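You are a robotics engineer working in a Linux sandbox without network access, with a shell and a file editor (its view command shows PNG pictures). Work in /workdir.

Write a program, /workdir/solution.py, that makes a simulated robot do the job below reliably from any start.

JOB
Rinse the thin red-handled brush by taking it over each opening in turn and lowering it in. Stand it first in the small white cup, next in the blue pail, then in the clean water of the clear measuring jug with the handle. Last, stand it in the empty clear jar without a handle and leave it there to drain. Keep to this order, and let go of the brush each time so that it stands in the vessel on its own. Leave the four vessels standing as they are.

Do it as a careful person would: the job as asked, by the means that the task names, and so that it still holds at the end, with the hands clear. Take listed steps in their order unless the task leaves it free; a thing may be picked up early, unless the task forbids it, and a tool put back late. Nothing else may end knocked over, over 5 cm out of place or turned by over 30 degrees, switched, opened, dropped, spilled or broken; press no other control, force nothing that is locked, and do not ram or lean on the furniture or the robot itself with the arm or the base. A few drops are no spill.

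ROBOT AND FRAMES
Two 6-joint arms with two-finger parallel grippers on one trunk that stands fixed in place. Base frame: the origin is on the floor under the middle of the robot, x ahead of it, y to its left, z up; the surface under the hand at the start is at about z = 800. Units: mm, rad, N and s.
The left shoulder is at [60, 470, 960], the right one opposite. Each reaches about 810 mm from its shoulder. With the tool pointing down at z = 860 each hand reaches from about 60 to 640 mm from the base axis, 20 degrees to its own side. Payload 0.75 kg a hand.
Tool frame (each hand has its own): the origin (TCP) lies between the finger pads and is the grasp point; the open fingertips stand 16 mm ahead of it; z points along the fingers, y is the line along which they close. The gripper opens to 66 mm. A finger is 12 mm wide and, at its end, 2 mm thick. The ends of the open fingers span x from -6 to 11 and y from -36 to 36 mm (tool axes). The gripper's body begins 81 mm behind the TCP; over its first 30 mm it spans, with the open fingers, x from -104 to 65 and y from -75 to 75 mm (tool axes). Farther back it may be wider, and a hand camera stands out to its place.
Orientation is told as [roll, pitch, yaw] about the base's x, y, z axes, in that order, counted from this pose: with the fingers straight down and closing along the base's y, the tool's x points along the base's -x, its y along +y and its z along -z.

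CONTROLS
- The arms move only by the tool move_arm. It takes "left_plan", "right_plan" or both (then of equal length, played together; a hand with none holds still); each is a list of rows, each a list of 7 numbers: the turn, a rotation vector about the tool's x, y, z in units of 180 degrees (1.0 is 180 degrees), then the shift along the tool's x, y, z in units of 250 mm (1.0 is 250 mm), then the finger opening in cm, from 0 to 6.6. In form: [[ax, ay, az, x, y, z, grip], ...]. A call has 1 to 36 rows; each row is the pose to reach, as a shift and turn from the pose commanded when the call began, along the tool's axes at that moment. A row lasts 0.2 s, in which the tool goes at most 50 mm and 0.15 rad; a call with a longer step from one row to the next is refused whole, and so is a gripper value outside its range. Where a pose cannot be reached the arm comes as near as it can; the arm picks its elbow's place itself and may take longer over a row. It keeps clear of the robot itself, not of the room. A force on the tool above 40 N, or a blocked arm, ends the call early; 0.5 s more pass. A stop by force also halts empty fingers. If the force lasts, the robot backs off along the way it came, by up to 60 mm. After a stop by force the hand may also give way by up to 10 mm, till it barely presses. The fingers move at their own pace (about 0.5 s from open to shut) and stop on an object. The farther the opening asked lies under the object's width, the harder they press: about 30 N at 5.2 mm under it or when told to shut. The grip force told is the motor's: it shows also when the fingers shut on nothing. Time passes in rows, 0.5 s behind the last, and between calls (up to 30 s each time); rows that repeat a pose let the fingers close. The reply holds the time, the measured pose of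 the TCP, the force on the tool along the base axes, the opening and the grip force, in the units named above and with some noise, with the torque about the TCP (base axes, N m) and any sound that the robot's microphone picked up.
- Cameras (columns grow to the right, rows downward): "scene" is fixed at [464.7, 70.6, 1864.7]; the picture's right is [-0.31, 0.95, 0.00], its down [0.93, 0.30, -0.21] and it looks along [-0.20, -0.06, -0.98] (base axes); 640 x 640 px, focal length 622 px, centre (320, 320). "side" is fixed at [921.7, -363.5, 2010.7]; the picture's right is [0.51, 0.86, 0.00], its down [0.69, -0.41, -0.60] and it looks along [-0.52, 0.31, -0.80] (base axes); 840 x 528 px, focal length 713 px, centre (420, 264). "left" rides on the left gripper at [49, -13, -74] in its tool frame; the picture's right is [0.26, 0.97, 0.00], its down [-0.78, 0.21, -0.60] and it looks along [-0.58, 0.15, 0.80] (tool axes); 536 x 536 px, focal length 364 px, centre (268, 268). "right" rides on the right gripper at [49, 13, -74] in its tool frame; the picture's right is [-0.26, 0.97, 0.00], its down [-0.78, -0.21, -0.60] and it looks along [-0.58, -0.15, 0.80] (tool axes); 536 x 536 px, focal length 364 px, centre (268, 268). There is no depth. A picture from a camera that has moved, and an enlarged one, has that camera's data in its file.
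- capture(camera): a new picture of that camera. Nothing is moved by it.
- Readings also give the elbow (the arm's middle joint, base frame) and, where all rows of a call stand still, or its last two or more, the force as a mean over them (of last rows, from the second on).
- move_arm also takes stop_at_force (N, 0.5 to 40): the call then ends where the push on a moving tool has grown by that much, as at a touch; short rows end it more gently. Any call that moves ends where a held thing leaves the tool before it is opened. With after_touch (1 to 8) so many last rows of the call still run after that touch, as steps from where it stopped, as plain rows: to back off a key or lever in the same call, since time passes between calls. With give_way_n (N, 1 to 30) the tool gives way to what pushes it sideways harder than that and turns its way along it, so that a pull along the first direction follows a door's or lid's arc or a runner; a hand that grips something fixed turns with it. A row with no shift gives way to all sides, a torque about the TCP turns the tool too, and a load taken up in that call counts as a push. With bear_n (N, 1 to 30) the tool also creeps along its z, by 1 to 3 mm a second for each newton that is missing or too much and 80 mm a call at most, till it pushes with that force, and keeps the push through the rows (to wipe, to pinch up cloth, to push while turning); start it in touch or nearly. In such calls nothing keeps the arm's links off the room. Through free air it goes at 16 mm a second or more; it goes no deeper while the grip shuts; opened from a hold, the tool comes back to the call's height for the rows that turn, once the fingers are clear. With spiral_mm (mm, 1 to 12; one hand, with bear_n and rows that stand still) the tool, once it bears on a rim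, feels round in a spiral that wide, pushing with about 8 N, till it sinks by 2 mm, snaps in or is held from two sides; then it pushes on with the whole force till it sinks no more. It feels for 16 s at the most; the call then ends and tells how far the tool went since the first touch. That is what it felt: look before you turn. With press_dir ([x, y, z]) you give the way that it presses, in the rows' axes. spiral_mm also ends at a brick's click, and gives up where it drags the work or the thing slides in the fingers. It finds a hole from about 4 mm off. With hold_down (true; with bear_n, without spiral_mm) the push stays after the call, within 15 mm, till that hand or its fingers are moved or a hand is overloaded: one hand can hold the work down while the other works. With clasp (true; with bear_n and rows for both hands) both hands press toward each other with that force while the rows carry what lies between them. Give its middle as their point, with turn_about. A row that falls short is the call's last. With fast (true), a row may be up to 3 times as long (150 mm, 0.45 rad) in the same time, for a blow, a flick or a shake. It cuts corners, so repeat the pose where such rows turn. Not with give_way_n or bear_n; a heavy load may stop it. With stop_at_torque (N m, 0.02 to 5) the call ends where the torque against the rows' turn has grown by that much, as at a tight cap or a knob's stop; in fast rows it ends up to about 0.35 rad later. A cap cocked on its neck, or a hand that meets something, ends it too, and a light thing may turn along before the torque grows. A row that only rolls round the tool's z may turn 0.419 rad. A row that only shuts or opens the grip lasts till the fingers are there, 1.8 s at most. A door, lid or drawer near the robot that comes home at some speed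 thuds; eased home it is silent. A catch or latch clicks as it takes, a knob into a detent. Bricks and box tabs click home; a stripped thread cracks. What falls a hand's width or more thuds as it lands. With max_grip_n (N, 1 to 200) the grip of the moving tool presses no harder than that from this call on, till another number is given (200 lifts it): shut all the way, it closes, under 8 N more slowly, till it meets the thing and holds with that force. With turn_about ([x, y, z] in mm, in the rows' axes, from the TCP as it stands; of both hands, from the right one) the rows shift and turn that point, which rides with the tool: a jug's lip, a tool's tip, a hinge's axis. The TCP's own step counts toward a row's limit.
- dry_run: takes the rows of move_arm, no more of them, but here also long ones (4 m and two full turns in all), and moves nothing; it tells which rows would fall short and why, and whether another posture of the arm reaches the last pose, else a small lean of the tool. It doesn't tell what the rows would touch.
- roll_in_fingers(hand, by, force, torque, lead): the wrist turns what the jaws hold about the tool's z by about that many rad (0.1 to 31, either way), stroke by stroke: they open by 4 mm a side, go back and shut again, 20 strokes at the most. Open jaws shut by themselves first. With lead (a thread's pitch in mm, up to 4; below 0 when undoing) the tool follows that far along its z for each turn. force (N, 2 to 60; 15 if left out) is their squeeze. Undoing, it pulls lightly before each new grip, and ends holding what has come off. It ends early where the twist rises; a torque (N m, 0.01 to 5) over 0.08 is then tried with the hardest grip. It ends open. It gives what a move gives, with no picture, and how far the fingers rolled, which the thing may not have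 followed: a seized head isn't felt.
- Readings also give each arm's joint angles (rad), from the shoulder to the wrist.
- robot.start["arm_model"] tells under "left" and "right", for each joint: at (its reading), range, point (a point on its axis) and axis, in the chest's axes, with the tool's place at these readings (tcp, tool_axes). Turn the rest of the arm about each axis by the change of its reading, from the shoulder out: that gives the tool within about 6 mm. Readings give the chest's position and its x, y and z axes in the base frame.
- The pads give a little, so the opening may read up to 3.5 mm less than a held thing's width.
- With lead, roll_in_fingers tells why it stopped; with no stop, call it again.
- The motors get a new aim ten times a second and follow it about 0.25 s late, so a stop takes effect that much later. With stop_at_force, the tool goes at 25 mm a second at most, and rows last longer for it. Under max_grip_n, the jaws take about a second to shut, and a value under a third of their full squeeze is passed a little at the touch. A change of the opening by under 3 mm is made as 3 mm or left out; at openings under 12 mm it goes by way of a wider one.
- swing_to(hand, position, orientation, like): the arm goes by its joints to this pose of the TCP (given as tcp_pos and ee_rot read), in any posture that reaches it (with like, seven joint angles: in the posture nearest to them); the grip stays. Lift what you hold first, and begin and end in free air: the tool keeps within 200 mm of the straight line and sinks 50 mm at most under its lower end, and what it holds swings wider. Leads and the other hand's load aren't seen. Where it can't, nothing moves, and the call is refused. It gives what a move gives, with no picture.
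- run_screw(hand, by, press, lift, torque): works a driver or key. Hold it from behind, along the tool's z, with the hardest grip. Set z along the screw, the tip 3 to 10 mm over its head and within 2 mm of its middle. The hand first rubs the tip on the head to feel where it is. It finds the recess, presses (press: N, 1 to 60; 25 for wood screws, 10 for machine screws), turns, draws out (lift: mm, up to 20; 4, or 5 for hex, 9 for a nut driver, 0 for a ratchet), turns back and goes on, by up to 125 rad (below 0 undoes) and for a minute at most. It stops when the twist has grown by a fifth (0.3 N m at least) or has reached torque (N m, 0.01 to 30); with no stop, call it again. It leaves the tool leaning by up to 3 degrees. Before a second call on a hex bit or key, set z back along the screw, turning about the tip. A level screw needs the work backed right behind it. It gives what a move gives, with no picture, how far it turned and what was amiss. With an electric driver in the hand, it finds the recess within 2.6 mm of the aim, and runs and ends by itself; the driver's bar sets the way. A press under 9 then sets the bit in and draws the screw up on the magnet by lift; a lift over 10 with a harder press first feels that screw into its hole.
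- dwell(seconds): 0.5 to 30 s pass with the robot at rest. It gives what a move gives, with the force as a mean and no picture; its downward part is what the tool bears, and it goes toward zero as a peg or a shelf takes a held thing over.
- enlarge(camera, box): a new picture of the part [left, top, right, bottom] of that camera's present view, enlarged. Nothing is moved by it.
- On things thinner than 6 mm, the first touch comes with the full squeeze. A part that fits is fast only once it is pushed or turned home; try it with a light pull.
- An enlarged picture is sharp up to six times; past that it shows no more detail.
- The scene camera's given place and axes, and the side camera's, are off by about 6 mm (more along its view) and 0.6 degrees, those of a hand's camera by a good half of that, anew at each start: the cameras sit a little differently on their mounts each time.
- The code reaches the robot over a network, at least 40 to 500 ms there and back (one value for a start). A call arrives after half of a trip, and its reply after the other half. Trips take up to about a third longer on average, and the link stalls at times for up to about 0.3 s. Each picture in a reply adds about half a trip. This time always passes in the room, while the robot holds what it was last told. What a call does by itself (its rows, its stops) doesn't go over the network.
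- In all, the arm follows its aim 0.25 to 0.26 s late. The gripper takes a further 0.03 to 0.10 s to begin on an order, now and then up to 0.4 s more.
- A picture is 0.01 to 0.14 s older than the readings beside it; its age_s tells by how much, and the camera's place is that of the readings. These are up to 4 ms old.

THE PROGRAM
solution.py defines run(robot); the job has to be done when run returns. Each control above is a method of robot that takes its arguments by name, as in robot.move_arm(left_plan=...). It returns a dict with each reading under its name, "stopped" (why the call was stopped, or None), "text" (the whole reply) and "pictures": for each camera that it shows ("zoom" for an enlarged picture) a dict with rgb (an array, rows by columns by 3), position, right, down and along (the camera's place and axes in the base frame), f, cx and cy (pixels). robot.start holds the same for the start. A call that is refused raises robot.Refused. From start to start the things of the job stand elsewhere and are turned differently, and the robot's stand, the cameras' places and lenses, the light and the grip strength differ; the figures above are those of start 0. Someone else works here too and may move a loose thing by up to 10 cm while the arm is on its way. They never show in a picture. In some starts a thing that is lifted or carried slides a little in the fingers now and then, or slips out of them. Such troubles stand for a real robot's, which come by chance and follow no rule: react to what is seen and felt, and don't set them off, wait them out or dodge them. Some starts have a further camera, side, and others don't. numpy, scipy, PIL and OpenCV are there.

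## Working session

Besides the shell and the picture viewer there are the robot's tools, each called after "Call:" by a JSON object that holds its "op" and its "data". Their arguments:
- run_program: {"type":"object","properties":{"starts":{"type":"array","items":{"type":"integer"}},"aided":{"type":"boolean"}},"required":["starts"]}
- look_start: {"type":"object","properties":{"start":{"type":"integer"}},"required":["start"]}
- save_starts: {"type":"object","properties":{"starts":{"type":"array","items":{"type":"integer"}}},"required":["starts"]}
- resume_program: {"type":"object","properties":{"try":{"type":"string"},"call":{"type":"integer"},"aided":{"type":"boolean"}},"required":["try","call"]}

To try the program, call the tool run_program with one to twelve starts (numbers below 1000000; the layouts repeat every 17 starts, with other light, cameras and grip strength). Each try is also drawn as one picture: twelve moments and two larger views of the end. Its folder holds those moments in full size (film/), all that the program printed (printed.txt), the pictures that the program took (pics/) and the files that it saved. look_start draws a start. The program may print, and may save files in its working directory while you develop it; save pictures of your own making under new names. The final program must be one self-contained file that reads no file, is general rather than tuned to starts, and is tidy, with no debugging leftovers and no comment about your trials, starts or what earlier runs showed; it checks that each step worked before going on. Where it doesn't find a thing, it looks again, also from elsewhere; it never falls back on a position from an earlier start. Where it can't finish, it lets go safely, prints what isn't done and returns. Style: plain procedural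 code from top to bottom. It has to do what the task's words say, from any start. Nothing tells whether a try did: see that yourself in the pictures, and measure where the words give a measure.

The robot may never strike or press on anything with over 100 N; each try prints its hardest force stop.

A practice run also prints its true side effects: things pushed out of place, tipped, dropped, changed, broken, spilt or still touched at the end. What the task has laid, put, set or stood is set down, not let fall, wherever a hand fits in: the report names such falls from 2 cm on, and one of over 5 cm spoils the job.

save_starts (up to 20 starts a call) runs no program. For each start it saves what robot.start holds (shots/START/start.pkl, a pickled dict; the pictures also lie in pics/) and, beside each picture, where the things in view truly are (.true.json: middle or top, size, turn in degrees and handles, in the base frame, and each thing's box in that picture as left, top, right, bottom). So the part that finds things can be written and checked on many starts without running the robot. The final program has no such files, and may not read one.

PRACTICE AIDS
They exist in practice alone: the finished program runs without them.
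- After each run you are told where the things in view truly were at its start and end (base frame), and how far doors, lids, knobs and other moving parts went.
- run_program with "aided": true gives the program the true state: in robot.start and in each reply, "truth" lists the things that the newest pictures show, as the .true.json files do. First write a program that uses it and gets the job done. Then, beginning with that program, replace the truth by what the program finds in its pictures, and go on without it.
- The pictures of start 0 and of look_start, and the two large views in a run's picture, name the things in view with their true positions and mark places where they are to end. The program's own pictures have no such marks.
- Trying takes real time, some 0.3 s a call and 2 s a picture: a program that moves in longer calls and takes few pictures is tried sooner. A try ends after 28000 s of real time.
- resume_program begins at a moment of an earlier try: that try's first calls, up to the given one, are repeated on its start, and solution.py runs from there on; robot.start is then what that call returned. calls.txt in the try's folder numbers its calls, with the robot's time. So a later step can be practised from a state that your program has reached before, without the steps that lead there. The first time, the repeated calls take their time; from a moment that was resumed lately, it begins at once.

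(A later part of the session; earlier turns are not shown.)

Call:
{"op": "run_program", "data": {"starts": [4034,4035,4036,4037,4038,4039,4040,4041,4042,4043,4044,4045], "aided": true}}

```text
start 4034: the program ran to its end; ended at 577 s after 309 calls; force stops 0; side effects: none; picture: runs/018_start4034/film.png
truly, at the start (base frame, mm): red round brush middle [350.0, -170.0, 805.0], turned 90.0 degrees; mixing cup middle [486.0, -231.0, 836.0], turned -20.0 degrees; water pail middle [468.0, 0.0, 856.0], turned 90.0 degrees; measuring jug middle [460.0, 312.0, 872.0], turned 53.0 degrees; clear water jar middle [330.0, 120.0, 885.0], turned 90.0 degrees; pail's wire loop middle [372.0, -5.0, 898.0], turned to -0.0 degrees (shut 0.0, open 85.0)
truly, at the end (base frame, mm): red round brush middle [323.0, 114.0, 900.0], turned 43.0 degrees; mixing cup middle [482.0, -230.0, 836.0], turned -21.0 degrees; water pail middle [468.0, 0.0, 856.0], turned 90.0 degrees; measuring jug middle [460.0, 312.0, 872.0], turned 53.0 degrees; clear water jar middle [330.0, 120.0, 885.0], turned 90.0 degrees; hair dryer middle [641.0, -670.0, 835.0], turned 0.0 degrees; hair dryer cord middle [434.0, -725.0, 807.0]
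truly, parts that move: pail's wire loop turns from 0 (shut) to 85 (open) degrees: -0 at the start, -0 to -0 on the way, -0 at the end; dryer switch slides from 0 (shut) to 13 (open) mm: 0 at the start, 0 to 0 on the way, 0 at the end
Done: the brush has stood in the cup, the pail and the jug, and is left in the jar.

start 4035: the program ran to its end; ended at 405 s after 268 calls; force stops 0; side effects: none; picture: runs/018_start4035/film.png
truly, at the start (base frame, mm): red round brush middle [400.0, -170.0, 805.0], turned 90.0 degrees; mixing cup middle [573.0, -299.0, 836.0], turned 108.0 degrees; water pail middle [518.0, 0.0, 856.0], turned 90.0 degrees; measuring jug middle [530.0, 215.0, 872.0], turned 90.0 degrees; clear water jar middle [387.0, 196.0, 885.0], turned -75.0 degrees; pail's wire loop middle [422.0, -5.0, 898.0], turned to -0.0 degrees (shut 0.0, open 85.0)
truly, at the end (base frame, mm): red round brush middle [386.0, 187.0, 900.0], turned 87.0 degrees; mixing cup middle [573.0, -299.0, 836.0], turned 108.0 degrees; water pail middle [518.0, 0.0, 856.0], turned 90.0 degrees; measuring jug middle [530.0, 215.0, 872.0], turned 90.0 degrees; clear water jar middle [387.0, 196.0, 885.0], turned -75.0 degrees; hair dryer cord middle [484.0, -725.0, 807.0]; dryer switch middle [653.0, -679.0, 855.0], slid to 0.0 (shut 0.0, open 13.0); hair dryer middle [691.0, -670.0, 835.0], turned 0.0 degrees
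truly, parts that move: pail's wire loop turns from 0 (shut) to 85 (open) degrees: -0 at the start, -0 to -0 on the way, -0 at the end; dryer switch slides from 0 (shut) to 13 (open) mm: 0 at the start, 0 to 0 on the way, 0 at the end
Done: the brush has stood in the cup, the pail and the jug, and is left in the jar.

start 4036: the program ran to its end; ended at 515 s after 303 calls; force stops 0; side effects: none; picture: runs/018_start4036/film.png
truly, at the start (base frame, mm): red round brush middle [350.0, -170.0, 805.0], turned 90.0 degrees; mixing cup middle [414.0, -176.0, 836.0], turned 87.0 degrees; water pail middle [468.0, 0.0, 856.0], turned 90.0 degrees; measuring jug middle [425.0, 319.0, 872.0], turned -77.0 degrees; clear water jar middle [330.0, 120.0, 885.0], turned 90.0 degrees; pail's wire loop middle [372.0, -5.0, 898.0], turned to -0.0 degrees (shut 0.0, open 85.0)
truly, at the end (base frame, mm): red round brush middle [333.0, 112.0, 900.0], turned 116.0 degrees; mixing cup middle [414.0, -176.0, 836.0], turned 87.0 degrees; water pail middle [468.0, 0.0, 856.0], turned 90.0 degrees; measuring jug middle [425.0, 319.0, 872.0], turned -77.0 degrees; clear water jar middle [330.0, 121.0, 885.0], turned 90.0 degrees; hair dryer middle [641.0, -670.0, 835.0], turned 0.0 degrees; hair dryer cord middle [434.0, -725.0, 807.0]
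truly, parts that move: pail's wire loop turns from 0 (shut) to 85 (open) degrees: -0 at the start, -0 to -0 on the way, -0 at the end; dryer switch slides from 0 (shut) to 13 (open) mm: 0 at the start, 0 to 0 on the way, 0 at the end
Done: the brush has stood in the cup, the pail and the jug, and is left in the jar.

start 4037: the program ran to its end; ended at 364 s after 220 calls; force stops 0; side effects: none; picture: runs/018_start4037/film.png
truly, at the start (base frame, mm): red round brush middle [350.0, -170.0, 805.0], turned 90.0 degrees; mixing cup middle [442.0, -247.0, 836.0], turned -141.0 degrees; water pail middle [468.0, 0.0, 856.0], turned 90.0 degrees; measuring jug middle [430.0, 281.0, 872.0], turned 170.0 degrees; clear water jar middle [330.0, 120.0, 885.0], turned 90.0 degrees; pail's wire loop middle [372.0, -5.0, 898.0], turned to -0.0 degrees (shut 0.0, open 85.0)
truly, at the end (base frame, mm): red round brush middle [327.0, 113.0, 899.0], turned 74.0 degrees; mixing cup middle [440.0, -247.0, 836.0], turned -139.0 degrees; water pail middle [468.0, 0.0, 856.0], turned 90.0 degrees; measuring jug middle [430.0, 281.0, 872.0], turned 170.0 degrees; clear water jar middle [330.0, 120.0, 885.0], turned 90.0 degrees; dryer switch middle [603.0, -679.0, 855.0], slid to 0.0 (shut 0.0, open 13.0); hair dryer middle [641.0, -670.0, 835.0], turned 0.0 degrees; hair dryer cord middle [434.0, -725.0, 807.0]
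truly, parts that move: pail's wire loop turns from 0 (shut) to 85 (open) degrees: -0 at the start, -0 to -0 on the way, -0 at the end; dryer switch slides from 0 (shut) to 13 (open) mm: 0 at the start, 0 to 0 on the way, 0 at the end
Done: the brush has stood in the cup, the pail and the jug, and is left in the jar.

start 4038: the program ran to its end; ended at 475 s after 168 calls; force stops 0; side effects: none; picture: runs/018_start4038/film.png
truly, at the start (base frame, mm): red round brush middle [350.0, -120.0, 805.0], turned 90.0 degrees; mixing cup middle [425.0, -185.0, 836.0], turned -128.0 degrees; water pail middle [468.0, 50.0, 856.0], turned 90.0 degrees; measuring jug middle [410.0, 337.0, 872.0], turned 146.0 degrees; clear water jar middle [314.0, 171.0, 885.0], turned 173.0 degrees; pail's wire loop middle [372.0, 45.0, 898.0], turned to -0.0 degrees (shut 0.0, open 85.0); hair dryer cord middle [434.0, -675.0, 807.0]
truly, at the end (base frame, mm): red round brush middle [572.0, -17.0, 810.0], turned -161.0 degrees; mixing cup middle [425.0, -183.0, 836.0], turned -128.0 degrees; water pail middle [468.0, 50.0, 856.0], turned 90.0 degrees; measuring jug middle [410.0, 337.0, 872.0], turned 146.0 degrees; clear water jar middle [314.0, 171.0, 885.0], turned 173.0 degrees; hair dryer cord middle [434.0, -675.0, 807.0]; hair dryer middle [641.0, -620.0, 835.0], turned 0.0 degrees; hair dryer plug middle [320.0, -848.0, 930.0], turned 180.0 degrees
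truly, parts that move: pail's wire loop turns from 0 (shut) to 85 (open) degrees: -0 at the start, -0 to -0 on the way, -0 at the end; dryer switch slides from 0 (shut) to 13 (open) mm: 0 at the start, 0 to 0 on the way, 0 at the end
Not done: the brush has yet to be stood in the pail, jug, jar

start 4039: the program ran to its end; ended at 612 s after 251 calls; force stops 0; side effects: none; picture: runs/018_start4039/film.png
truly, at the start (base frame, mm): red round brush middle [350.0, -270.0, 805.0], turned 90.0 degrees; mixing cup middle [438.0, -338.0, 836.0], turned -173.0 degrees; water pail middle [468.0, -100.0, 856.0], turned 90.0 degrees; measuring jug middle [483.0, 213.0, 872.0], turned 78.0 degrees; clear water jar middle [336.0, 130.0, 885.0], turned -3.0 degrees; pail's wire loop middle [372.0, -105.0, 898.0], turned to -0.0 degrees (shut 0.0, open 85.0)
truly, at the end (base frame, mm): red round brush middle [429.0, 28.0, 805.0], turned 0.0 degrees; mixing cup middle [436.0, -338.0, 836.0], turned -172.0 degrees; water pail middle [468.0, -100.0, 856.0], turned 90.0 degrees; measuring jug middle [483.0, 213.0, 872.0], turned 78.0 degrees; clear water jar middle [336.0, 130.0, 885.0], turned -3.0 degrees
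truly, parts that move: pail's wire loop turns from 0 (shut) to 85 (open) degrees: -0 at the start, -0 to -0 on the way, -0 at the end; dryer switch slides from 0 (shut) to 13 (open) mm: 0 at the start, 0 to 0 on the way, 0 at the end
Not done: the brush has yet to be stood in the jug, jar

start 4040: the program ran to its end; ended at 522 s after 311 calls; force stops 0; side effects: none; picture: runs/018_start4040/film.png
truly, at the start (base frame, mm): red round brush middle [300.0, -120.0, 805.0], turned 90.0 degrees; mixing cup middle [478.0, -215.0, 836.0], turned 33.0 degrees; water pail middle [418.0, 50.0, 856.0], turned 90.0 degrees; measuring jug middle [430.0, 265.0, 872.0], turned 90.0 degrees; clear water jar middle [270.0, 232.0, 885.0], turned -148.0 degrees; pail's wire loop middle [322.0, 45.0, 898.0], turned to -0.0 degrees (shut 0.0, open 85.0); hair dryer cord middle [384.0, -675.0, 807.0]; dryer switch middle [553.0, -629.0, 855.0], slid to 0.0 (shut 0.0, open 13.0); hair dryer middle [591.0, -620.0, 835.0], turned 0.0 degrees
truly, at the end (base frame, mm): red round brush middle [271.0, 223.0, 899.0], turned 80.0 degrees; mixing cup middle [478.0, -214.0, 836.0], turned 33.0 degrees; water pail middle [418.0, 50.0, 856.0], turned 90.0 degrees; measuring jug middle [430.0, 265.0, 872.0], turned 90.0 degrees; clear water jar middle [270.0, 232.0, 885.0], turned -148.0 degrees; dryer switch middle [553.0, -629.0, 855.0], slid to 0.0 (shut 0.0, open 13.0); hair dryer middle [591.0, -620.0, 835.0], turned 0.0 degrees; hair dryer cord middle [384.0, -675.0, 807.0]; hair dryer plug middle [270.0, -848.0, 930.0], turned 180.0 degrees
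truly, parts that move: pail's wire loop turns from 0 (shut) to 85 (open) degrees: -0 at the start, -0 to -0 on the way, -0 at the end; dryer switch slides from 0 (shut) to 13 (open) mm: 0 at the start, 0 to 0 on the way, 0 at the end
Done: the brush has stood in the cup, the pail and the jug, and is left in the jar.

start 4041: the program ran to its end; ended at 463 s after 299 calls; force stops 0; side effects: none; picture: runs/018_start4041/film.png
truly, at the start (base frame, mm): red round brush middle [400.0, -170.0, 805.0], turned 90.0 degrees; mixing cup middle [485.0, -244.0, 836.0], turned 126.0 degrees; water pail middle [518.0, 0.0, 856.0], turned 90.0 degrees; measuring jug middle [518.0, 254.0, 872.0], turned -175.0 degrees; clear water jar middle [380.0, 120.0, 885.0], turned 90.0 degrees; pail's wire loop middle [422.0, -5.0, 898.0], turned to -0.0 degrees (shut 0.0, open 85.0)
truly, at the end (base frame, mm): red round brush middle [378.0, 128.0, 900.0], turned -78.0 degrees; mixing cup middle [481.0, -243.0, 836.0], turned 131.0 degrees; water pail middle [518.0, 0.0, 856.0], turned 90.0 degrees; measuring jug middle [518.0, 254.0, 872.0], turned -175.0 degrees; clear water jar middle [380.0, 120.0, 885.0], turned 90.0 degrees; hair dryer cord middle [484.0, -725.0, 807.0]; hair dryer middle [691.0, -670.0, 835.0], turned 0.0 degrees
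truly, parts that move: pail's wire loop turns from 0 (shut) to 85 (open) degrees: -0 at the start, -0 to -0 on the way, -0 at the end; dryer switch slides from 0 (shut) to 13 (open) mm: 0 at the start, 0 to 0 on the way, 0 at the end
Done: the brush has stood in the cup, the pail and the jug, and is left in the jar.

start 4042: the program ran to its end; ended at 478 s after 307 calls; force stops 0; side effects: none; picture: runs/018_start4042/film.png
truly, at the start (base frame, mm): red round brush middle [350.0, -120.0, 805.0], turned 90.0 degrees; mixing cup middle [434.0, -88.0, 836.0], turned 9.0 degrees; water pail middle [468.0, 50.0, 856.0], turned 90.0 degrees; measuring jug middle [491.0, 343.0, 872.0], turned 97.0 degrees; clear water jar middle [321.0, 233.0, 885.0], turned -3.0 degrees; pail's wire loop middle [372.0, 45.0, 898.0], turned to -0.0 degrees (shut 0.0, open 85.0); hair dryer cord middle [434.0, -675.0, 807.0]
truly, at the end (base frame, mm): red round brush middle [319.0, 224.0, 899.0], turned 74.0 degrees; mixing cup middle [433.0, -87.0, 836.0], turned 10.0 degrees; water pail middle [468.0, 50.0, 856.0], turned 90.0 degrees; measuring jug middle [491.0, 343.0, 872.0], turned 97.0 degrees; clear water jar middle [321.0, 233.0, 885.0], turned -3.0 degrees; dryer switch middle [603.0, -629.0, 855.0], slid to 0.0 (shut 0.0, open 13.0); hair dryer cord middle [434.0, -675.0, 807.0]; hair dryer middle [641.0, -620.0, 835.0], turned 0.0 degrees; hair dryer plug middle [320.0, -848.0, 930.0], turned 180.0 degrees
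truly, parts that move: pail's wire loop turns from 0 (shut) to 85 (open) degrees: -0 at the start, -0 to -0 on the way, -0 at the end; dryer switch slides from 0 (shut) to 13 (open) mm: 0 at the start, 0 to 0 on the way, 0 at the end
Done: the brush has stood in the cup, the pail and the jug, and is left in the jar.

start 4043: the program ran to its end; ended at 492 s after 309 calls; force stops 0; side effects: none; picture: runs/018_start4043/film.png
truly, at the start (base frame, mm): red round brush middle [300.0, -170.0, 805.0], turned 90.0 degrees; mixing cup middle [456.0, -189.0, 836.0], turned 99.0 degrees; water pail middle [418.0, 0.0, 856.0], turned 90.0 degrees; measuring jug middle [392.0, 312.0, 872.0], turned 158.0 degrees; clear water jar middle [280.0, 120.0, 885.0], turned 90.0 degrees; pail's wire loop middle [322.0, -5.0, 898.0], turned to -0.0 degrees (shut 0.0, open 85.0)
truly, at the end (base frame, mm): red round brush middle [283.0, 113.0, 900.0], turned 104.0 degrees; mixing cup middle [456.0, -189.0, 836.0], turned 99.0 degrees; water pail middle [418.0, 0.0, 856.0], turned 90.0 degrees; measuring jug middle [392.0, 312.0, 872.0], turned 158.0 degrees; clear water jar middle [280.0, 121.0, 885.0], turned 90.0 degrees; hair dryer middle [591.0, -670.0, 835.0], turned 0.0 degrees; hair dryer cord middle [385.0, -725.0, 807.0]
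truly, parts that move: pail's wire loop turns from 0 (shut) to 85 (open) degrees: -0 at the start, -0 to -0 on the way, -0 at the end
Done: the brush has stood in the cup, the pail and the jug, and is left in the jar.

start 4044: the program ran to its end; ended at 396 s after 259 calls; force stops 0; side effects: none; picture: runs/018_start4044/film.png
truly, at the start (base frame, mm): red round brush middle [400.0, -170.0, 805.0], turned 90.0 degrees; mixing cup middle [511.0, -238.0, 836.0], turned 36.0 degrees; water pail middle [521.0, -34.0, 856.0], turned -94.0 degrees; measuring jug middle [558.0, 192.0, 872.0], turned 92.0 degrees; clear water jar middle [368.0, 164.0, 885.0], turned -104.0 degrees; pail's wire loop middle [617.0, -36.0, 898.0], turned to -0.0 degrees (shut 0.0, open 85.0)
truly, at the end (base frame, mm): red round brush middle [366.0, 155.0, 900.0], turned 88.0 degrees; mixing cup middle [511.0, -238.0, 836.0], turned 35.0 degrees; water pail middle [521.0, -34.0, 856.0], turned -94.0 degrees; measuring jug middle [558.0, 192.0, 872.0], turned 92.0 degrees; clear water jar middle [368.0, 164.0, 885.0], turned -104.0 degrees; hair dryer cord middle [484.0, -725.0, 807.0]; hair dryer middle [691.0, -670.0, 835.0], turned 0.0 degrees; hair dryer plug middle [370.0, -898.0, 930.0], turned 180.0 degrees
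truly, parts that move: pail's wire loop turns from 0 (shut) to 85 (open) degrees: -0 at the start, -0 to -0 on the way, -0 at the end; dryer switch slides from 0 (shut) to 13 (open) mm: 0 at the start, 0 to 0 on the way, 0 at the end
Done: the brush has stood in the cup, the pail and the jug, and is left in the jar.

start 4045: the program ran to its end; ended at 507 s after 309 calls; force stops 0; side effects: none; picture: runs/018_start4045/film.png
truly, at the start (base frame, mm): red round brush middle [400.0, -120.0, 805.0], turned 90.0 degrees; mixing cup middle [500.0, -95.0, 836.0], turned -70.0 degrees; water pail middle [518.0, 50.0, 856.0], turned 90.0 degrees; measuring jug middle [460.0, 369.0, 872.0], turned 124.0 degrees; clear water jar middle [360.0, 78.0, 885.0], turned -9.0 degrees; pail's wire loop middle [422.0, 45.0, 898.0], turned to -0.0 degrees (shut 0.0, open 85.0); hair dryer plug middle [370.0, -848.0, 930.0], turned 180.0 degrees; hair dryer cord middle [484.0, -675.0, 807.0]
truly, at the end (base frame, mm): red round brush middle [357.0, 87.0, 899.0], turned -91.0 degrees; mixing cup middle [500.0, -94.0, 836.0], turned -69.0 degrees; water pail middle [518.0, 50.0, 856.0], turned 90.0 degrees; measuring jug middle [460.0, 369.0, 872.0], turned 124.0 degrees; clear water jar middle [360.0, 78.0, 885.0], turned -10.0 degrees; hair dryer cord middle [484.0, -675.0, 807.0]; hair dryer plug middle [370.0, -848.0, 930.0], turned 180.0 degrees; dryer switch middle [653.0, -629.0, 855.0], slid to 0.0 (shut 0.0, open 13.0); hair dryer middle [691.0, -620.0, 835.0], turned 0.0 degrees
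truly, parts that move: pail's wire loop turns from 0 (shut) to 85 (open) degrees: -0 at the start, -0 to -0 on the way, -0 at the end; dryer switch slides from 0 (shut) to 13 (open) mm: 0 at the start, 0 to 0 on the way, 0 at the end
Done: the brush has stood in the cup, the pail and the jug, and is left in the jar.
```

```bash
cd /workdir; for d in runs/018_start4038 runs/018_start4039; do echo "## $d"; sed -n '/HARNESS DROP/,$p' $d/log.txt | grep -v "slide_to\|fix" | sed 's/sup.*seen/../' | cut -c1-190 | head -60; done; grep -h "HARNESS DROP" -A14 runs/018_*/log.txt | grep "HARNESS DROP\|survey\|plan_pick" | cut -c1-120 | head -80
```

```text
## runs/018_start4038
 95 175.7 HARNESS DROP at held move 8 tcp [454.2, -11.6, 1076.2]
 96 182.6 STOPPED move_arm harness drop | clock: 182.6 left_tcp_pos: [454.2, -11.6, 1076.2] left_ee_rot: [0.667, 0.204, -2.412] left_ft_force: [17.6, -27.7, 9.7] left_mean force: [17.85, -25
 96 182.6 travel left False q [-0.6  0.5  0.9 -0.2  1.6  1. ] err [ -13.7 -171.2   13.4] margin 4 
100 183.7 LOOK 14 False t2.6 .. cup,pail,jug,jar
            tip [474.3 -51.9 804.9] lean 90 in None ERR butt [ -0.3   2.2 -12.5] tip [-0.  -0.2  2.3] gauge [ 1.4 -0.6] truetip [   3.  -101.1    2.5]
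102 190.1 transfer =========== pail None t21.3
103 191.7 travel right True q [-0.3  0.   1.3  0.5  1.9 -1.8] err [-0.1 -0.6  1. ] margin 241 
105 197.5 travel left True q [ 0.4  0.   1.3 -0.6  1.9  1.8] err [-2.   4.9 -1.2] margin 118 
110 199.6 LOOK 15 True t2.6 .. cup,pail,jug,jar
            tip [475.2 -51.  804.9] lean 90 in None ERR butt [  1.1   2.8 -12.5] tip [1.3 0.7 2.3] gauge [ 1.  -0.6] truetip [   3.  -101.1    2.5]
110 199.6 survey True t2.7
110 199.6 plan_pick pail: None 
110 199.6 plan_pick cup: None 
110 199.6 plan_pick None: None 
110 199.6 transfer =========== pail None t16.5
114 220.4 LOOK 16 True t2.9 .. cup,pail,jug,jar
            tip [475.  -50.9 804.8] lean 90 in None ERR butt [  1.1   2.8 -12.5] tip [1.2 0.7 2.3] gauge [ 0.8 -0.6] truetip [   3.  -101.1    2.5]
114 220.4 survey True t2.9
114 220.4 plan_pick pail: None 
114 220.4 plan_pick cup: None 
114 220.4 plan_pick None: None 
114 220.4 transfer =========== pail None t13.0
118 237.9 LOOK 17 True t3.5 .. cup,pail,jug,jar
            tip [475.4 -50.9 804.8] lean 90 in None ERR butt [  1.4   3.  -12.5] tip [1.6 0.8 2.3] gauge [ 0.8 -0.6] truetip [   3.  -101.1    2.5]
118 237.9 survey True t3.6
118 237.9 plan_pick pail: None 
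118 237.9 plan_pick cup: None 
118 237.9 plan_pick None: None 
118 237.9 transfer =========== pail None t20.5
122 263.4 LOOK 18 True t2.2 .. cup,pail,jug,jar
            tip [474.8 -51.2 804.8] lean 90 in None ERR butt [  0.7   2.8 -12.5] tip [1.  0.5 2.3] gauge [ 0.8 -0.6] truetip [   3.  -101.1    2.5]
122 263.4 survey True t2.3
122 263.4 plan_pick pail: None 
122 263.4 plan_pick cup: None 
122 263.4 plan_pick None: None 
122 263.4 transfer =========== pail None t14.1
126 281.4 LOOK 19 True t2.6 .. cup,pail,jug,jar
            tip [474.8 -51.  804.8] lean 90 in None ERR butt [  1.    2.7 -12.5] tip [1.2 0.7 2.3] gauge [ 0.7 -0.6] truetip [   3.  -101.1    2.5]
126 281.4 survey True t2.7
126 281.4 plan_pick pail: None 
126 281.4 plan_pick cup: None 
126 281.4 plan_pick None: None 
126 281.4 transfer =========== pail None t17.0
130 302.6 LOOK 20 True t2.3 .. cup,pail,jug,jar
            tip [475.  -51.  804.8] lean 90 in None ERR butt [  1.    2.8 -12.5] tip [1.2 0.6 2.3] gauge [ 0.8 -0.5] truetip [   3.  -101.1    2.5]
130 302.6 survey True t2.4
130 302.6 plan_pick pail: None 
130 302.6 plan_pick cup: None 
130 302.6 plan_pick None: None 
130 302.6 transfer =========== pail None t13.5
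134 320.3 LOOK 21 True t2.5 .. cup,pail,jug,jar
            tip [475.2 -50.8 804.8] lean 90 in None ERR butt [  1.2   2.8 -12.5] tip [1.3 0.7 2.3] gauge [ 0.9 -0.4] truetip [   3.  -101.1    2.5]
134 320.3 survey True t2.5
134 320.3 plan_pick pail: None 
134 320.3 plan_pick cup: None 
134 320.3 plan_pick None: None 
134 320.3 transfer =========== pail None t16.7
138 341.0 LOOK 22 True t2.4 .. cup,pail,jug,jar
            tip [475.3 -50.7 804.8] lean 90 in None ERR butt [  1.4   2.8 -12.5] tip [1.6 0.9 2.3] gauge [ 0.7 -0.5] truetip [   3.  -101.1    2.5]
138 341.0 survey True t2.4
## runs/018_start4039
 35  75.5 HARNESS DROP at held move 1 tcp [350.9, -295.5, 925.0]
 36  80.7 STOPPED move_arm harness drop | clock: 80.7 left_tcp_pos: [400.5, 293.4, 1150.9] left_ee_rot: [-0.03, -0.499, -1.508] left_ft_force: [3.1, -0.7, 1.1] left_mean force: [2.92, -0.79,
 40  82.0 LOOK 5 False t2.2 .. cup,pail,jar
            tip [ 341.6 -196.8  804.7] lean 90 in None ERR butt [-0.9  1.  -0.4] tip [-1.   1.  -0.3] gauge [-5.6  0.2] truetip [-121.8  -98.     5. ]
 42  89.2 transfer =========== cup None t20.1
 44  96.8 travel right True q [-0.3  0.   1.3  0.5  1.9 -1.8] err [-3.4 -0.9  3.8] margin 83 
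 46 100.9 travel left True q [ 0.3  0.   1.3 -0.5  1.9  1.7] err [-0.9  0.1 -2.1] margin 156 
 50 102.2 LOOK 6 True t1.8 .. cup,pail,jug,jar
            tip [ 341.4 -196.9  804.8] lean 90 in None ERR butt [-1.6 -0.  -0.3] tip [-1.1 -0.  -0.2] gauge [-5.7  1.1] truetip [-121.8  -98.     5. ]
 50 102.2 survey True t1.9
 50 102.2 plan_pick cup: right station 40 angle -55 roll 0 t3.0
 51 117.1 travel left True q [-0.2 -0.   1.4 -0.5  1.7  1.2] err [ 1.6 -0.5 -2. ] margin 162 
 55 118.5 LOOK 7 True t2.1 .. cup,pail,jug,jar
            tip [ 341.6 -197.5  804.8] lean 90 in None ERR butt [-1.6 -0.  -0.3] tip [-1.   0.  -0.2] gauge [-5.5  0.5] truetip [-121.8  -98.     5. ]
 57 126.5 travel right True q [-0.1  0.1  2.3  0.7  1.  -2.2] err [0.7 1.6 1.8] margin 4 
 61 127.8 LOOK 8 True t2.9 .. cup,pail,jug,jar
            tip [ 342.3 -198.   804.8] lean 90 in None ERR butt [-1.1  0.3 -0.6] tip [-0.7  0.3 -0.2] gauge [-5.2 -0.3] truetip [-121.8  -98.     5. ]
 68 139.4 LOOK 9 True t2.1 .. cup,pail,jar
            tip [ 342.6 -198.   804.7] lean 90 in None ERR butt [-1.2  0.6 -0.7] tip [-0.5  0.6 -0.3] gauge [-5.  -0.6] truetip [-121.8  -98.     5. ]
 75 154.6 feel_down ends [1.9 0.3 3.7] 
 76 155.7 set_fingers right True 6.8 F [ 2.  0. -4.] 
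 82 161.8 LOOK 10 True t2.1 .. cup,pail,jug
            tip [ 334.2 -225.9  919.7] lean 91 in None ERR butt [-1.2  1.9 -1.7] tip [1.  2.  1.7] gauge [-6.4 -1.6] truetip [-98.3 111.7 118. ]
 82 161.8 plan_stance cup: [315.   6.  15.] 
 83 169.6 travel right True q [ 0.4 -0.1  1.7 -0.4  1.1 -2.1] err [ 2.3 -1.4 -1.6] margin 7 
 87 170.8 LOOK 11 True t2.3 .. cup,pail
            tip [ 417.1 -348.6  897.1] lean 29 in None ERR butt [-0.3  0.9 -0. ] tip [-0.8  0.8  0.2] gauge [-6.5 -1.8] truetip [-13.7  -9.6  96.9]
 93 181.1 LOOK 12 True t2.4 .. cup,pail
            tip [ 422.8 -336.7  827. ] lean 27 in None ERR butt [-0.5 -0.3 -0.5] tip [-0.3 -0.8 -0.8] gauge [-6.7 -2.2] truetip [-8.2  4.2 27.8]
 98 188.2 LOOK 13 True t2.9 .. cup,pail
            tip [ 422.8 -330.5  803.3] lean 28 in cup ERR butt [ 1.3 -1.6 -1.4] tip [-1.3 -0.   0. ] gauge [-6.6 -2.1] truetip [-7.3  9.6  3.3]
105 200.1 LOOK 14 True t2.4 .. cup,pail
            tip [ 415.8 -324.1  803.5] lean 36 in cup ERR butt [ 0.5 -0.4 -0.4] tip [-0.3 -0.3  0. ] gauge [-6.9 -1.8] truetip [-15.   16.    3.4]
105 200.1 transfer =========== cup True t29.0
105 200.1 plan_pick pail: right station 75 angle -55 roll 0 t1.9
106 211.2 travel left True q [ 0.  -0.   1.4 -0.5  1.8  1.4] err [-0.6 -0.7 -0.1] margin 161 
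110 212.5 LOOK 15 True t3.2 .. cup,pail,jug,jar
            tip [ 416.6 -323.7  802.6] lean 36 in cup ERR butt [ 0.8 -0.7 -1.2] tip [ 0.7 -0.1 -0.9] gauge [-7.1 -1.5] truetip [-15.   16.    3.4]
112 220.0 travel right True q [ 0.5  0.1  1.7 -0.4  1.2 -1.8] err [-0.6  0.2 -0.9] margin 6 
116 221.3 LOOK 16 True t2.6 .. cup,pail,jar
            tip [ 415.7 -324.8  803.2] lean 36 in cup ERR butt [ 0.6 -0.2 -0.7] tip [-0.4 -0.4 -0.3] gauge [-6.8 -2.4] truetip [-15.   16.    3.4]
121 229.0 LOOK 17 True t2.5 .. cup,pail,jar
            tip [ 416.1 -325.   803. ] lean 35 in cup ERR butt [ 0.4  0.3 -0.1] tip [-0.1 -0.7 -0.4] gauge [-6.7 -2.3] truetip [-15.   16.    3.4]
123 235.8 set_fingers right True 8.3 F [-3. -1.  4.] 
129 242.8 LOOK 18 True t3.2 .. cup,pail
            tip [ 430.5 -334.2  912.1] lean 36 in None ERR butt [-1.7  0.1  0.1] tip [-1.1  0.8  0.2] gauge [-5.9 -2.5] truetip [  1.5   5.5 112. ]
129 242.8 plan_stance pail: [150.   6. 345.] 
131 255.3 travel right True q [0.9 0.5 0.9 0.1 1.6 1.5] err [0.6 0.1 0.5] margin 5 
135 256.6 LOOK 19 True t3.5 .. cup,pail,jug,jar
            tip [ 467.1 -103.   952.4] lean 49 in None ERR butt [ 0.5  0.6 -2.1] tip [ 0.1 -1.4 -1.4] gauge [-5.  -2.3] truetip [  2.1   0.7 153.8]
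141 269.5 LOOK 20 True t3.4 .. pail,jug,jar
            tip [ 507.1 -130.3  822.9] lean 50 in None ERR butt [ 0.2 -0.7 -3.2] tip [ 1.7 -1.2 -1.4] gauge [-5. -2.] truetip [ 40.4 -27.1  24.3]
146 277.3 LOOK 21 True t4.2 .. pail,jug,jar
            tip [ 517.4 -133.1  803.2] lean 50 in pail ERR butt [-0.1 -0.  -2.5] tip [ 1.3 -1.5 -0.2] gauge [-4.7 -2. ] truetip [ 50.8 -29.7   3.3]
153 290.8 LOOK 22 True t2.6 .. cup,pail,jug,jar
            tip [ 526.5 -137.3  803. ] lean 53 in pail ERR butt [ 1.  -0.1 -2.6] tip [ 1.1 -1.6 -1.6] gauge [-4.8 -2.1] truetip [ 60.1 -33.5   4.5]
153 290.8 transfer =========== pail True t31.4
153 290.8 plan_pick jug: left station 10 angle 15 roll 0 
155 303.3 travel right True q [-0.4  0.1  1.2  0.5  2.  -1.9] err [ 0.2 -3.4  0.6] margin 2 
160 305.9 LOOK 23 True t2.3 .. cup,pail,jug,jar
 47  95.5 HARNESS DROP at held move 3 tcp [510.7, -261.0, 961.8]
 58 117.0 survey True t2.3
 58 117.0 plan_pick cup: right station 55 angle -55 roll 0 t2.5
167 327.3 HARNESS DROP at held move 12 tcp [532.4, -248.7, 916.1]
150 235.9 HARNESS DROP at held move 15 tcp [456.8, 245.5, 1062.8]
159 250.0 survey True t1.8
159 250.0 plan_pick jug: left station 10 angle 75 roll 210 
138 239.3 HARNESS DROP at held move 9 tcp [394.8, -43.3, 944.8]
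152 261.0 survey True t2.1
152 261.0 plan_pick jug: left station 10 angle 75 roll 225 t1.1
226 388.0 HARNESS DROP at held move 17 tcp [343.0, 58.9, 1208.6]
240 414.1 survey True t2.4
 95 175.7 HARNESS DROP at held move 8 tcp [454.2, -11.6, 1076.2]
110 199.6 survey True t2.7
 35  75.5 HARNESS DROP at held move 1 tcp [350.9, -295.5, 925.0]
 50 102.2 survey True t1.9
184 351.2 HARNESS DROP at held move 14 tcp [357.7, 37.5, 1120.6]
199 380.4 survey True t2.1
138 245.4 HARNESS DROP at held move 12 tcp [305.7, 79.9, 1047.2]
152 267.7 survey True t2.9
239 408.2 HARNESS DROP at held move 22 tcp [263.0, 193.2, 996.0]
249 426.9 survey True t2.3
249 426.9 plan_pick jar: left station 10 angle -75 roll 0 
 40  70.9 HARNESS DROP at held move 3 tcp [493.4, -257.8, 1006.9]
 55  99.2 survey True t1.7
178 290.5 HARNESS DROP at held move 16 tcp [430.8, 230.1, 1170.6]
191 312.2 survey True t2.0
191 312.2 plan_pick jug: left station 20 angle 15 roll 195 t1.8
 35  62.8 HARNESS DROP at held move 1 tcp [354.1, -142.6, 871.4]
 49  81.1 survey True t1.8
236 378.7 HARNESS DROP at held move 22 tcp [323.6, 188.4, 1093.0]
246 394.6 survey True t2.2
246 394.6 plan_pick jar: left station 10 angle 35 roll 195 t1.1
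 99 169.0 HARNESS DROP at held move 10 tcp [358.2, -2.3, 942.6]
108 184.8 survey True t2.3
108 184.8 plan_pick pail: left station 75 angle -55 roll 15 
191 313.8 HARNESS DROP at held move 19 tcp [367.4, 266.8, 1039.1]
201 328.9 survey True t2.6
201 328.9 plan_pick jug: left station 35 angle 35 roll 180 t1.3
139 219.7 HARNESS DROP at held move 14 tcp [448.3, 198.2, 1163.7]
153 244.0 survey True t1.7
153 244.0 plan_pick jug: left station 10 angle 35 roll 240 
 35  63.9 HARNESS DROP at held move 1 tcp [395.8, -149.1, 878.7]
 49  84.5 survey True t2.1
139 239.3 HARNESS DROP at held move 10 tcp [499.0, 124.5, 969.3]
150 262.6 survey True t3.7
150 262.6 plan_pick pail: left station 10 angle -35 roll 0 
```

View /workdir/runs/018_start4038/film.png

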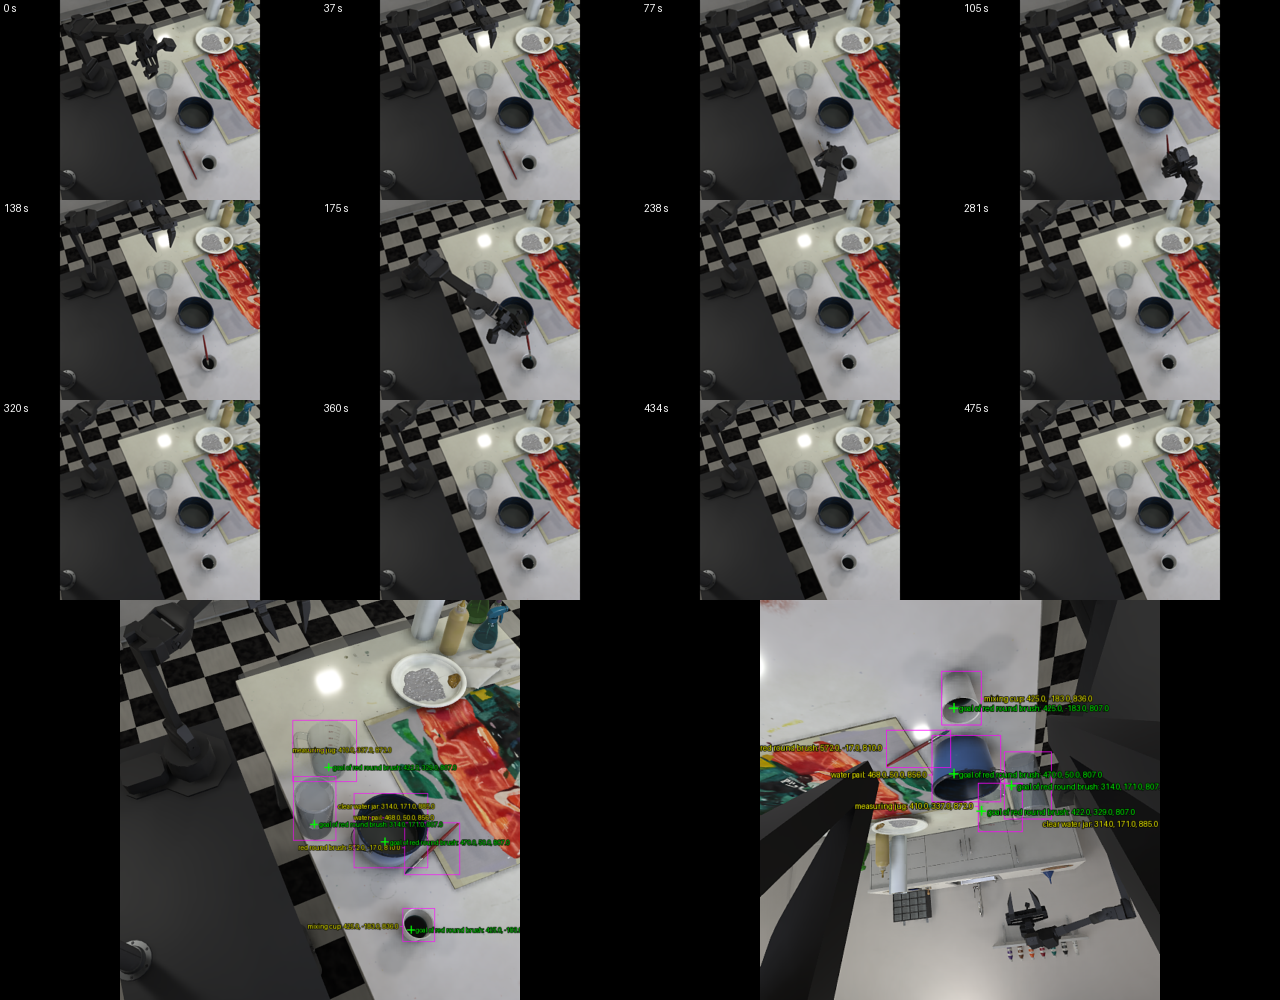

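View /workdir/runs/018_start4039/film.png

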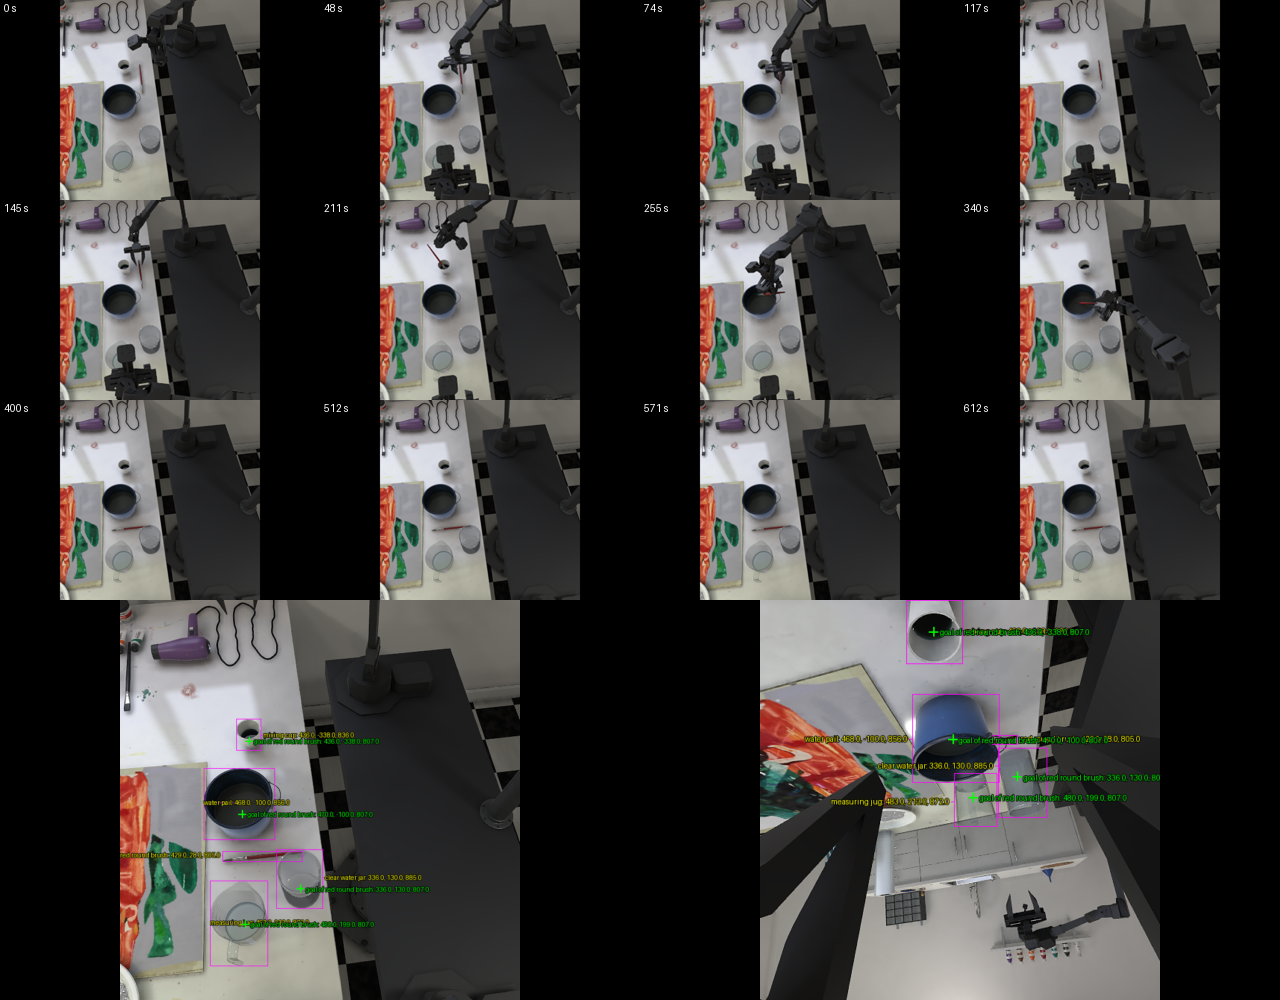

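```bash
cd /workdir; grep -c "plan_pick None: None" runs/018_start4039/log.txt; cat dev/t3.py dev/lib.py; for f in p1 p2 p3 p4 p5; do echo "--- $f"; head -12 dev/$f.py; done
```

```text
12
exec(open('dev/lib.py').read())
def gaps(world,arm,hold,b,roll):
    p,R=tool_for(hold,tip_of(b),b[1],roll); q=inverse(arm,p,R); P,r,f=arm_balls(arm,q,AJAR); g=gap_to_vessels(world['places'],P)-r
    return '[%.0f %.0f]'%(min(g[f].min(),99),min(g[~f].min(),99))
for i in map(int,sys.argv[1:]):
    world=shotworld(i)
    o=[]; t0=time.time()
    for n in ORDER:
        on=onward_costs(world,n); r=plan_pick(world,n,on)
        if r is None: o.append('NONE'); break
        arm,hold,roll=r; b=world['brush']; src=vessel_holding(world['places'],b)
        c1=posture_cost(world,arm,hold,(b[0][None],b[1][None]),np.array([roll]),lifted_tip(world,b,src))[0]
        arm['q']=inverse(arm,*tool_for(hold,lifted_tip(world,b,src),b[1],roll)); arm['held']=hold
        ch=plan_stance(world,arm,n,on)
        c2=placing_costs(world,arm,hold,n)[(STANCES==ch).all(1)][0]
        o.append('%s s%.0f a%.0f r%.0f c%.1f%s > az%.0f g%.0f r%.0f c%.1f%s'%(arm['name'][0],(np.array([3,0,7])-hold[0])@hold[1],np.degrees(np.arcsin(hold[1][0])),np.degrees(roll),c1,gaps(world,arm,hold,b,roll),*(ch*[57.3,1,57.3]),c2,gaps(world,arm,hold,stance(world,n,*ch[:2]),ch[2])))
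        arm['held']=None; world['brush']=leaning_brush(world['places'],n,ch[0],VESSELS[n]['corner'])
    print(i,' | '.join(o),'%.0fs'%(time.time()-t0),flush=True)
import pickle, time, sys, glob
for f in ('a_head','b_kin','d_see','c_plan','e_job'): exec(compile(open(__import__('os').environ.get('SRC','/workdir/src')+f'/{f}.py').read(), f, 'exec'))
np.set_printoptions(precision=2,suppress=True,linewidth=220)
NM={'mixing cup':'cup','water pail':'pail','measuring jug':'jug','clear water jar':'jar'}
def truexy(truth):
    o={}
    for t in truth:
        if t['name'] in NM:
            c=np.array(t['centre'][:2]); a=np.radians(t['yaw'])
            if NM[t['name']]=='jug':
                d=np.array(t['handles'][0][:2])-c; c=c-15*d/np.linalg.norm(d)
            if NM[t['name']]=='pail': c=c+2*np.array([np.sin(a),-np.cos(a)])
            o[NM[t['name']]]=c
    return o
def truebrush(truth):
    for t in truth:
        if t['name']=='red round brush':
            a=np.radians(t['yaw']); c=np.array(t['centre']); h=t['foot_top_z'][1]-t['foot_top_z'][0]
            tl=np.arcsin(np.clip(h/210.24,0,1))-0.048 if h>22 else 0.
            ax=np.array([np.cos(a)*np.cos(tl),np.sin(a)*np.cos(tl),-np.sin(tl)])
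            return c-105*ax, ax
def draw(rgb,view,places,brush):
    im=np.ascontiguousarray(rgb).copy(); P,T,sh=outlines(view['C'],places,brush)
    for p,s in zip(project(view,P,T)[0],sh):
        if abs(p)<2000: cv2.circle(im,(int((p.real-.5)*16),int((p.imag-.5)*16)),14,(0,255,0) if s[4]>0 else (255,255,0),-1,cv2.LINE_AA,4)
    return im
import json
def shotworld(i):
    s=pickle.load(open(f'shots/{i}/start.pkl','rb')); tr={}
    for f in glob.glob(f'shots/{i}/pics/*.true.json'):
        j=json.load(open(f)); j=j if isinstance(j,list) else j.get('things',j)
        for t in j: tr[t['name']]=t
    tr=list(tr.values())
    return dict(places=truexy(tr),brush=truebrush(tr),arms={h:dict(make_arm(s,h),mount=(np.array([49,13.*SIDE[h],-74]),None)) for h in HANDS})
--- p1
def run(robot):
    log = []
    r = robot.start
    print([k for k in dir(robot) if not k.startswith('_')])
    T = {t['name']: t for t in r['truth']} if isinstance(r['truth'], list) else r['truth']
    print(r['truth'])
    plans = {}
    for h, y in (('left', 480), ('right', -480)):
        p, R = pose(r, h)
        plans[h] = rows_to(p, R, [300, y, 1150], R0, 6.6)
    n = max(len(v) for v in plans.values())
    for h in plans: plans[h] += [plans[h][-1]]*(n-len(plans[h]))
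--- p2
def run(robot):
    log = []
    r = robot.start
    T = {t['name']: t for t in r['truth']}
    log.append(('start', r))
    def park():
        for h, y in (('left', 480), ('right', -480)):
            robot.swing_to(hand=h, position=[300, y, 1150], orientation=[0, 0, 0])
    park()
    c = robot.capture(camera='scene'); log.append(('scene', c))
    pail = np.array(T['water pail']['centre']); 
    rng = np.random.default_rng(1)
--- p3
def run(robot):
    log = []
    r = robot.start
    log.append(('start', r))
    def snap(tag, cam, r, box=None):
        c = robot.capture(camera=cam) if box is None else robot.enlarge(camera=cam, box=[int(b) for b in box])
        c.update({k: v for k, v in r.items() if k not in c}); log.append((tag, c)); return c
    for h, y in (('left', 480), ('right', -480)):
        r = robot.swing_to(hand=h, position=[300, y, 1150], orientation=[0, 0, 0])
    sc = snap('scene', 'scene', r)['pictures']['scene']
    u = proj(sc, [350, -220, 805]); snap('brush', 'scene', r, [u[0]-62, u[1]-62, u[0]+62, u[1]+62])
    # finger pictures against the table
--- p4

import pickle
NM={'mixing cup':'cup','water pail':'pail','measuring jug':'jug','clear water jar':'jar'}
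def truexy(truth):
    o={}
    for t in truth:
        if t['name'] in NM:
            c=np.array(t['centre'][:2]); a=np.radians(t['yaw'])
            if NM[t['name']]=='jug':
                d=np.array(t['handles'][0][:2])-c; c=c-15*d/np.linalg.norm(d)
            if NM[t['name']]=='pail': c=c+2*np.array([np.sin(a),-np.cos(a)])
            o[NM[t['name']]]=c
--- p5

import pickle
def run(robot):
    np.set_printoptions(precision=2, suppress=True, linewidth=200)
    world = dict(places={}, brush=None, arms={h: make_arm(robot.start, h) for h in HANDS})
    log = dict(start=robot.start)
    for h in HANDS:
        arm = world['arms'][h]
        q = inverse(arm, np.array([400, -500*SIDE[h], 1150.]), attitude(-SIDE[h]*np.pi/2, 0.55, 0))
        print(travel(robot, world, arm, q), q, (arm['q']-q)*1000)
    log['read'] = robot.dwell(seconds=0.5)
    c = robot.start['pictures']['scene']
```

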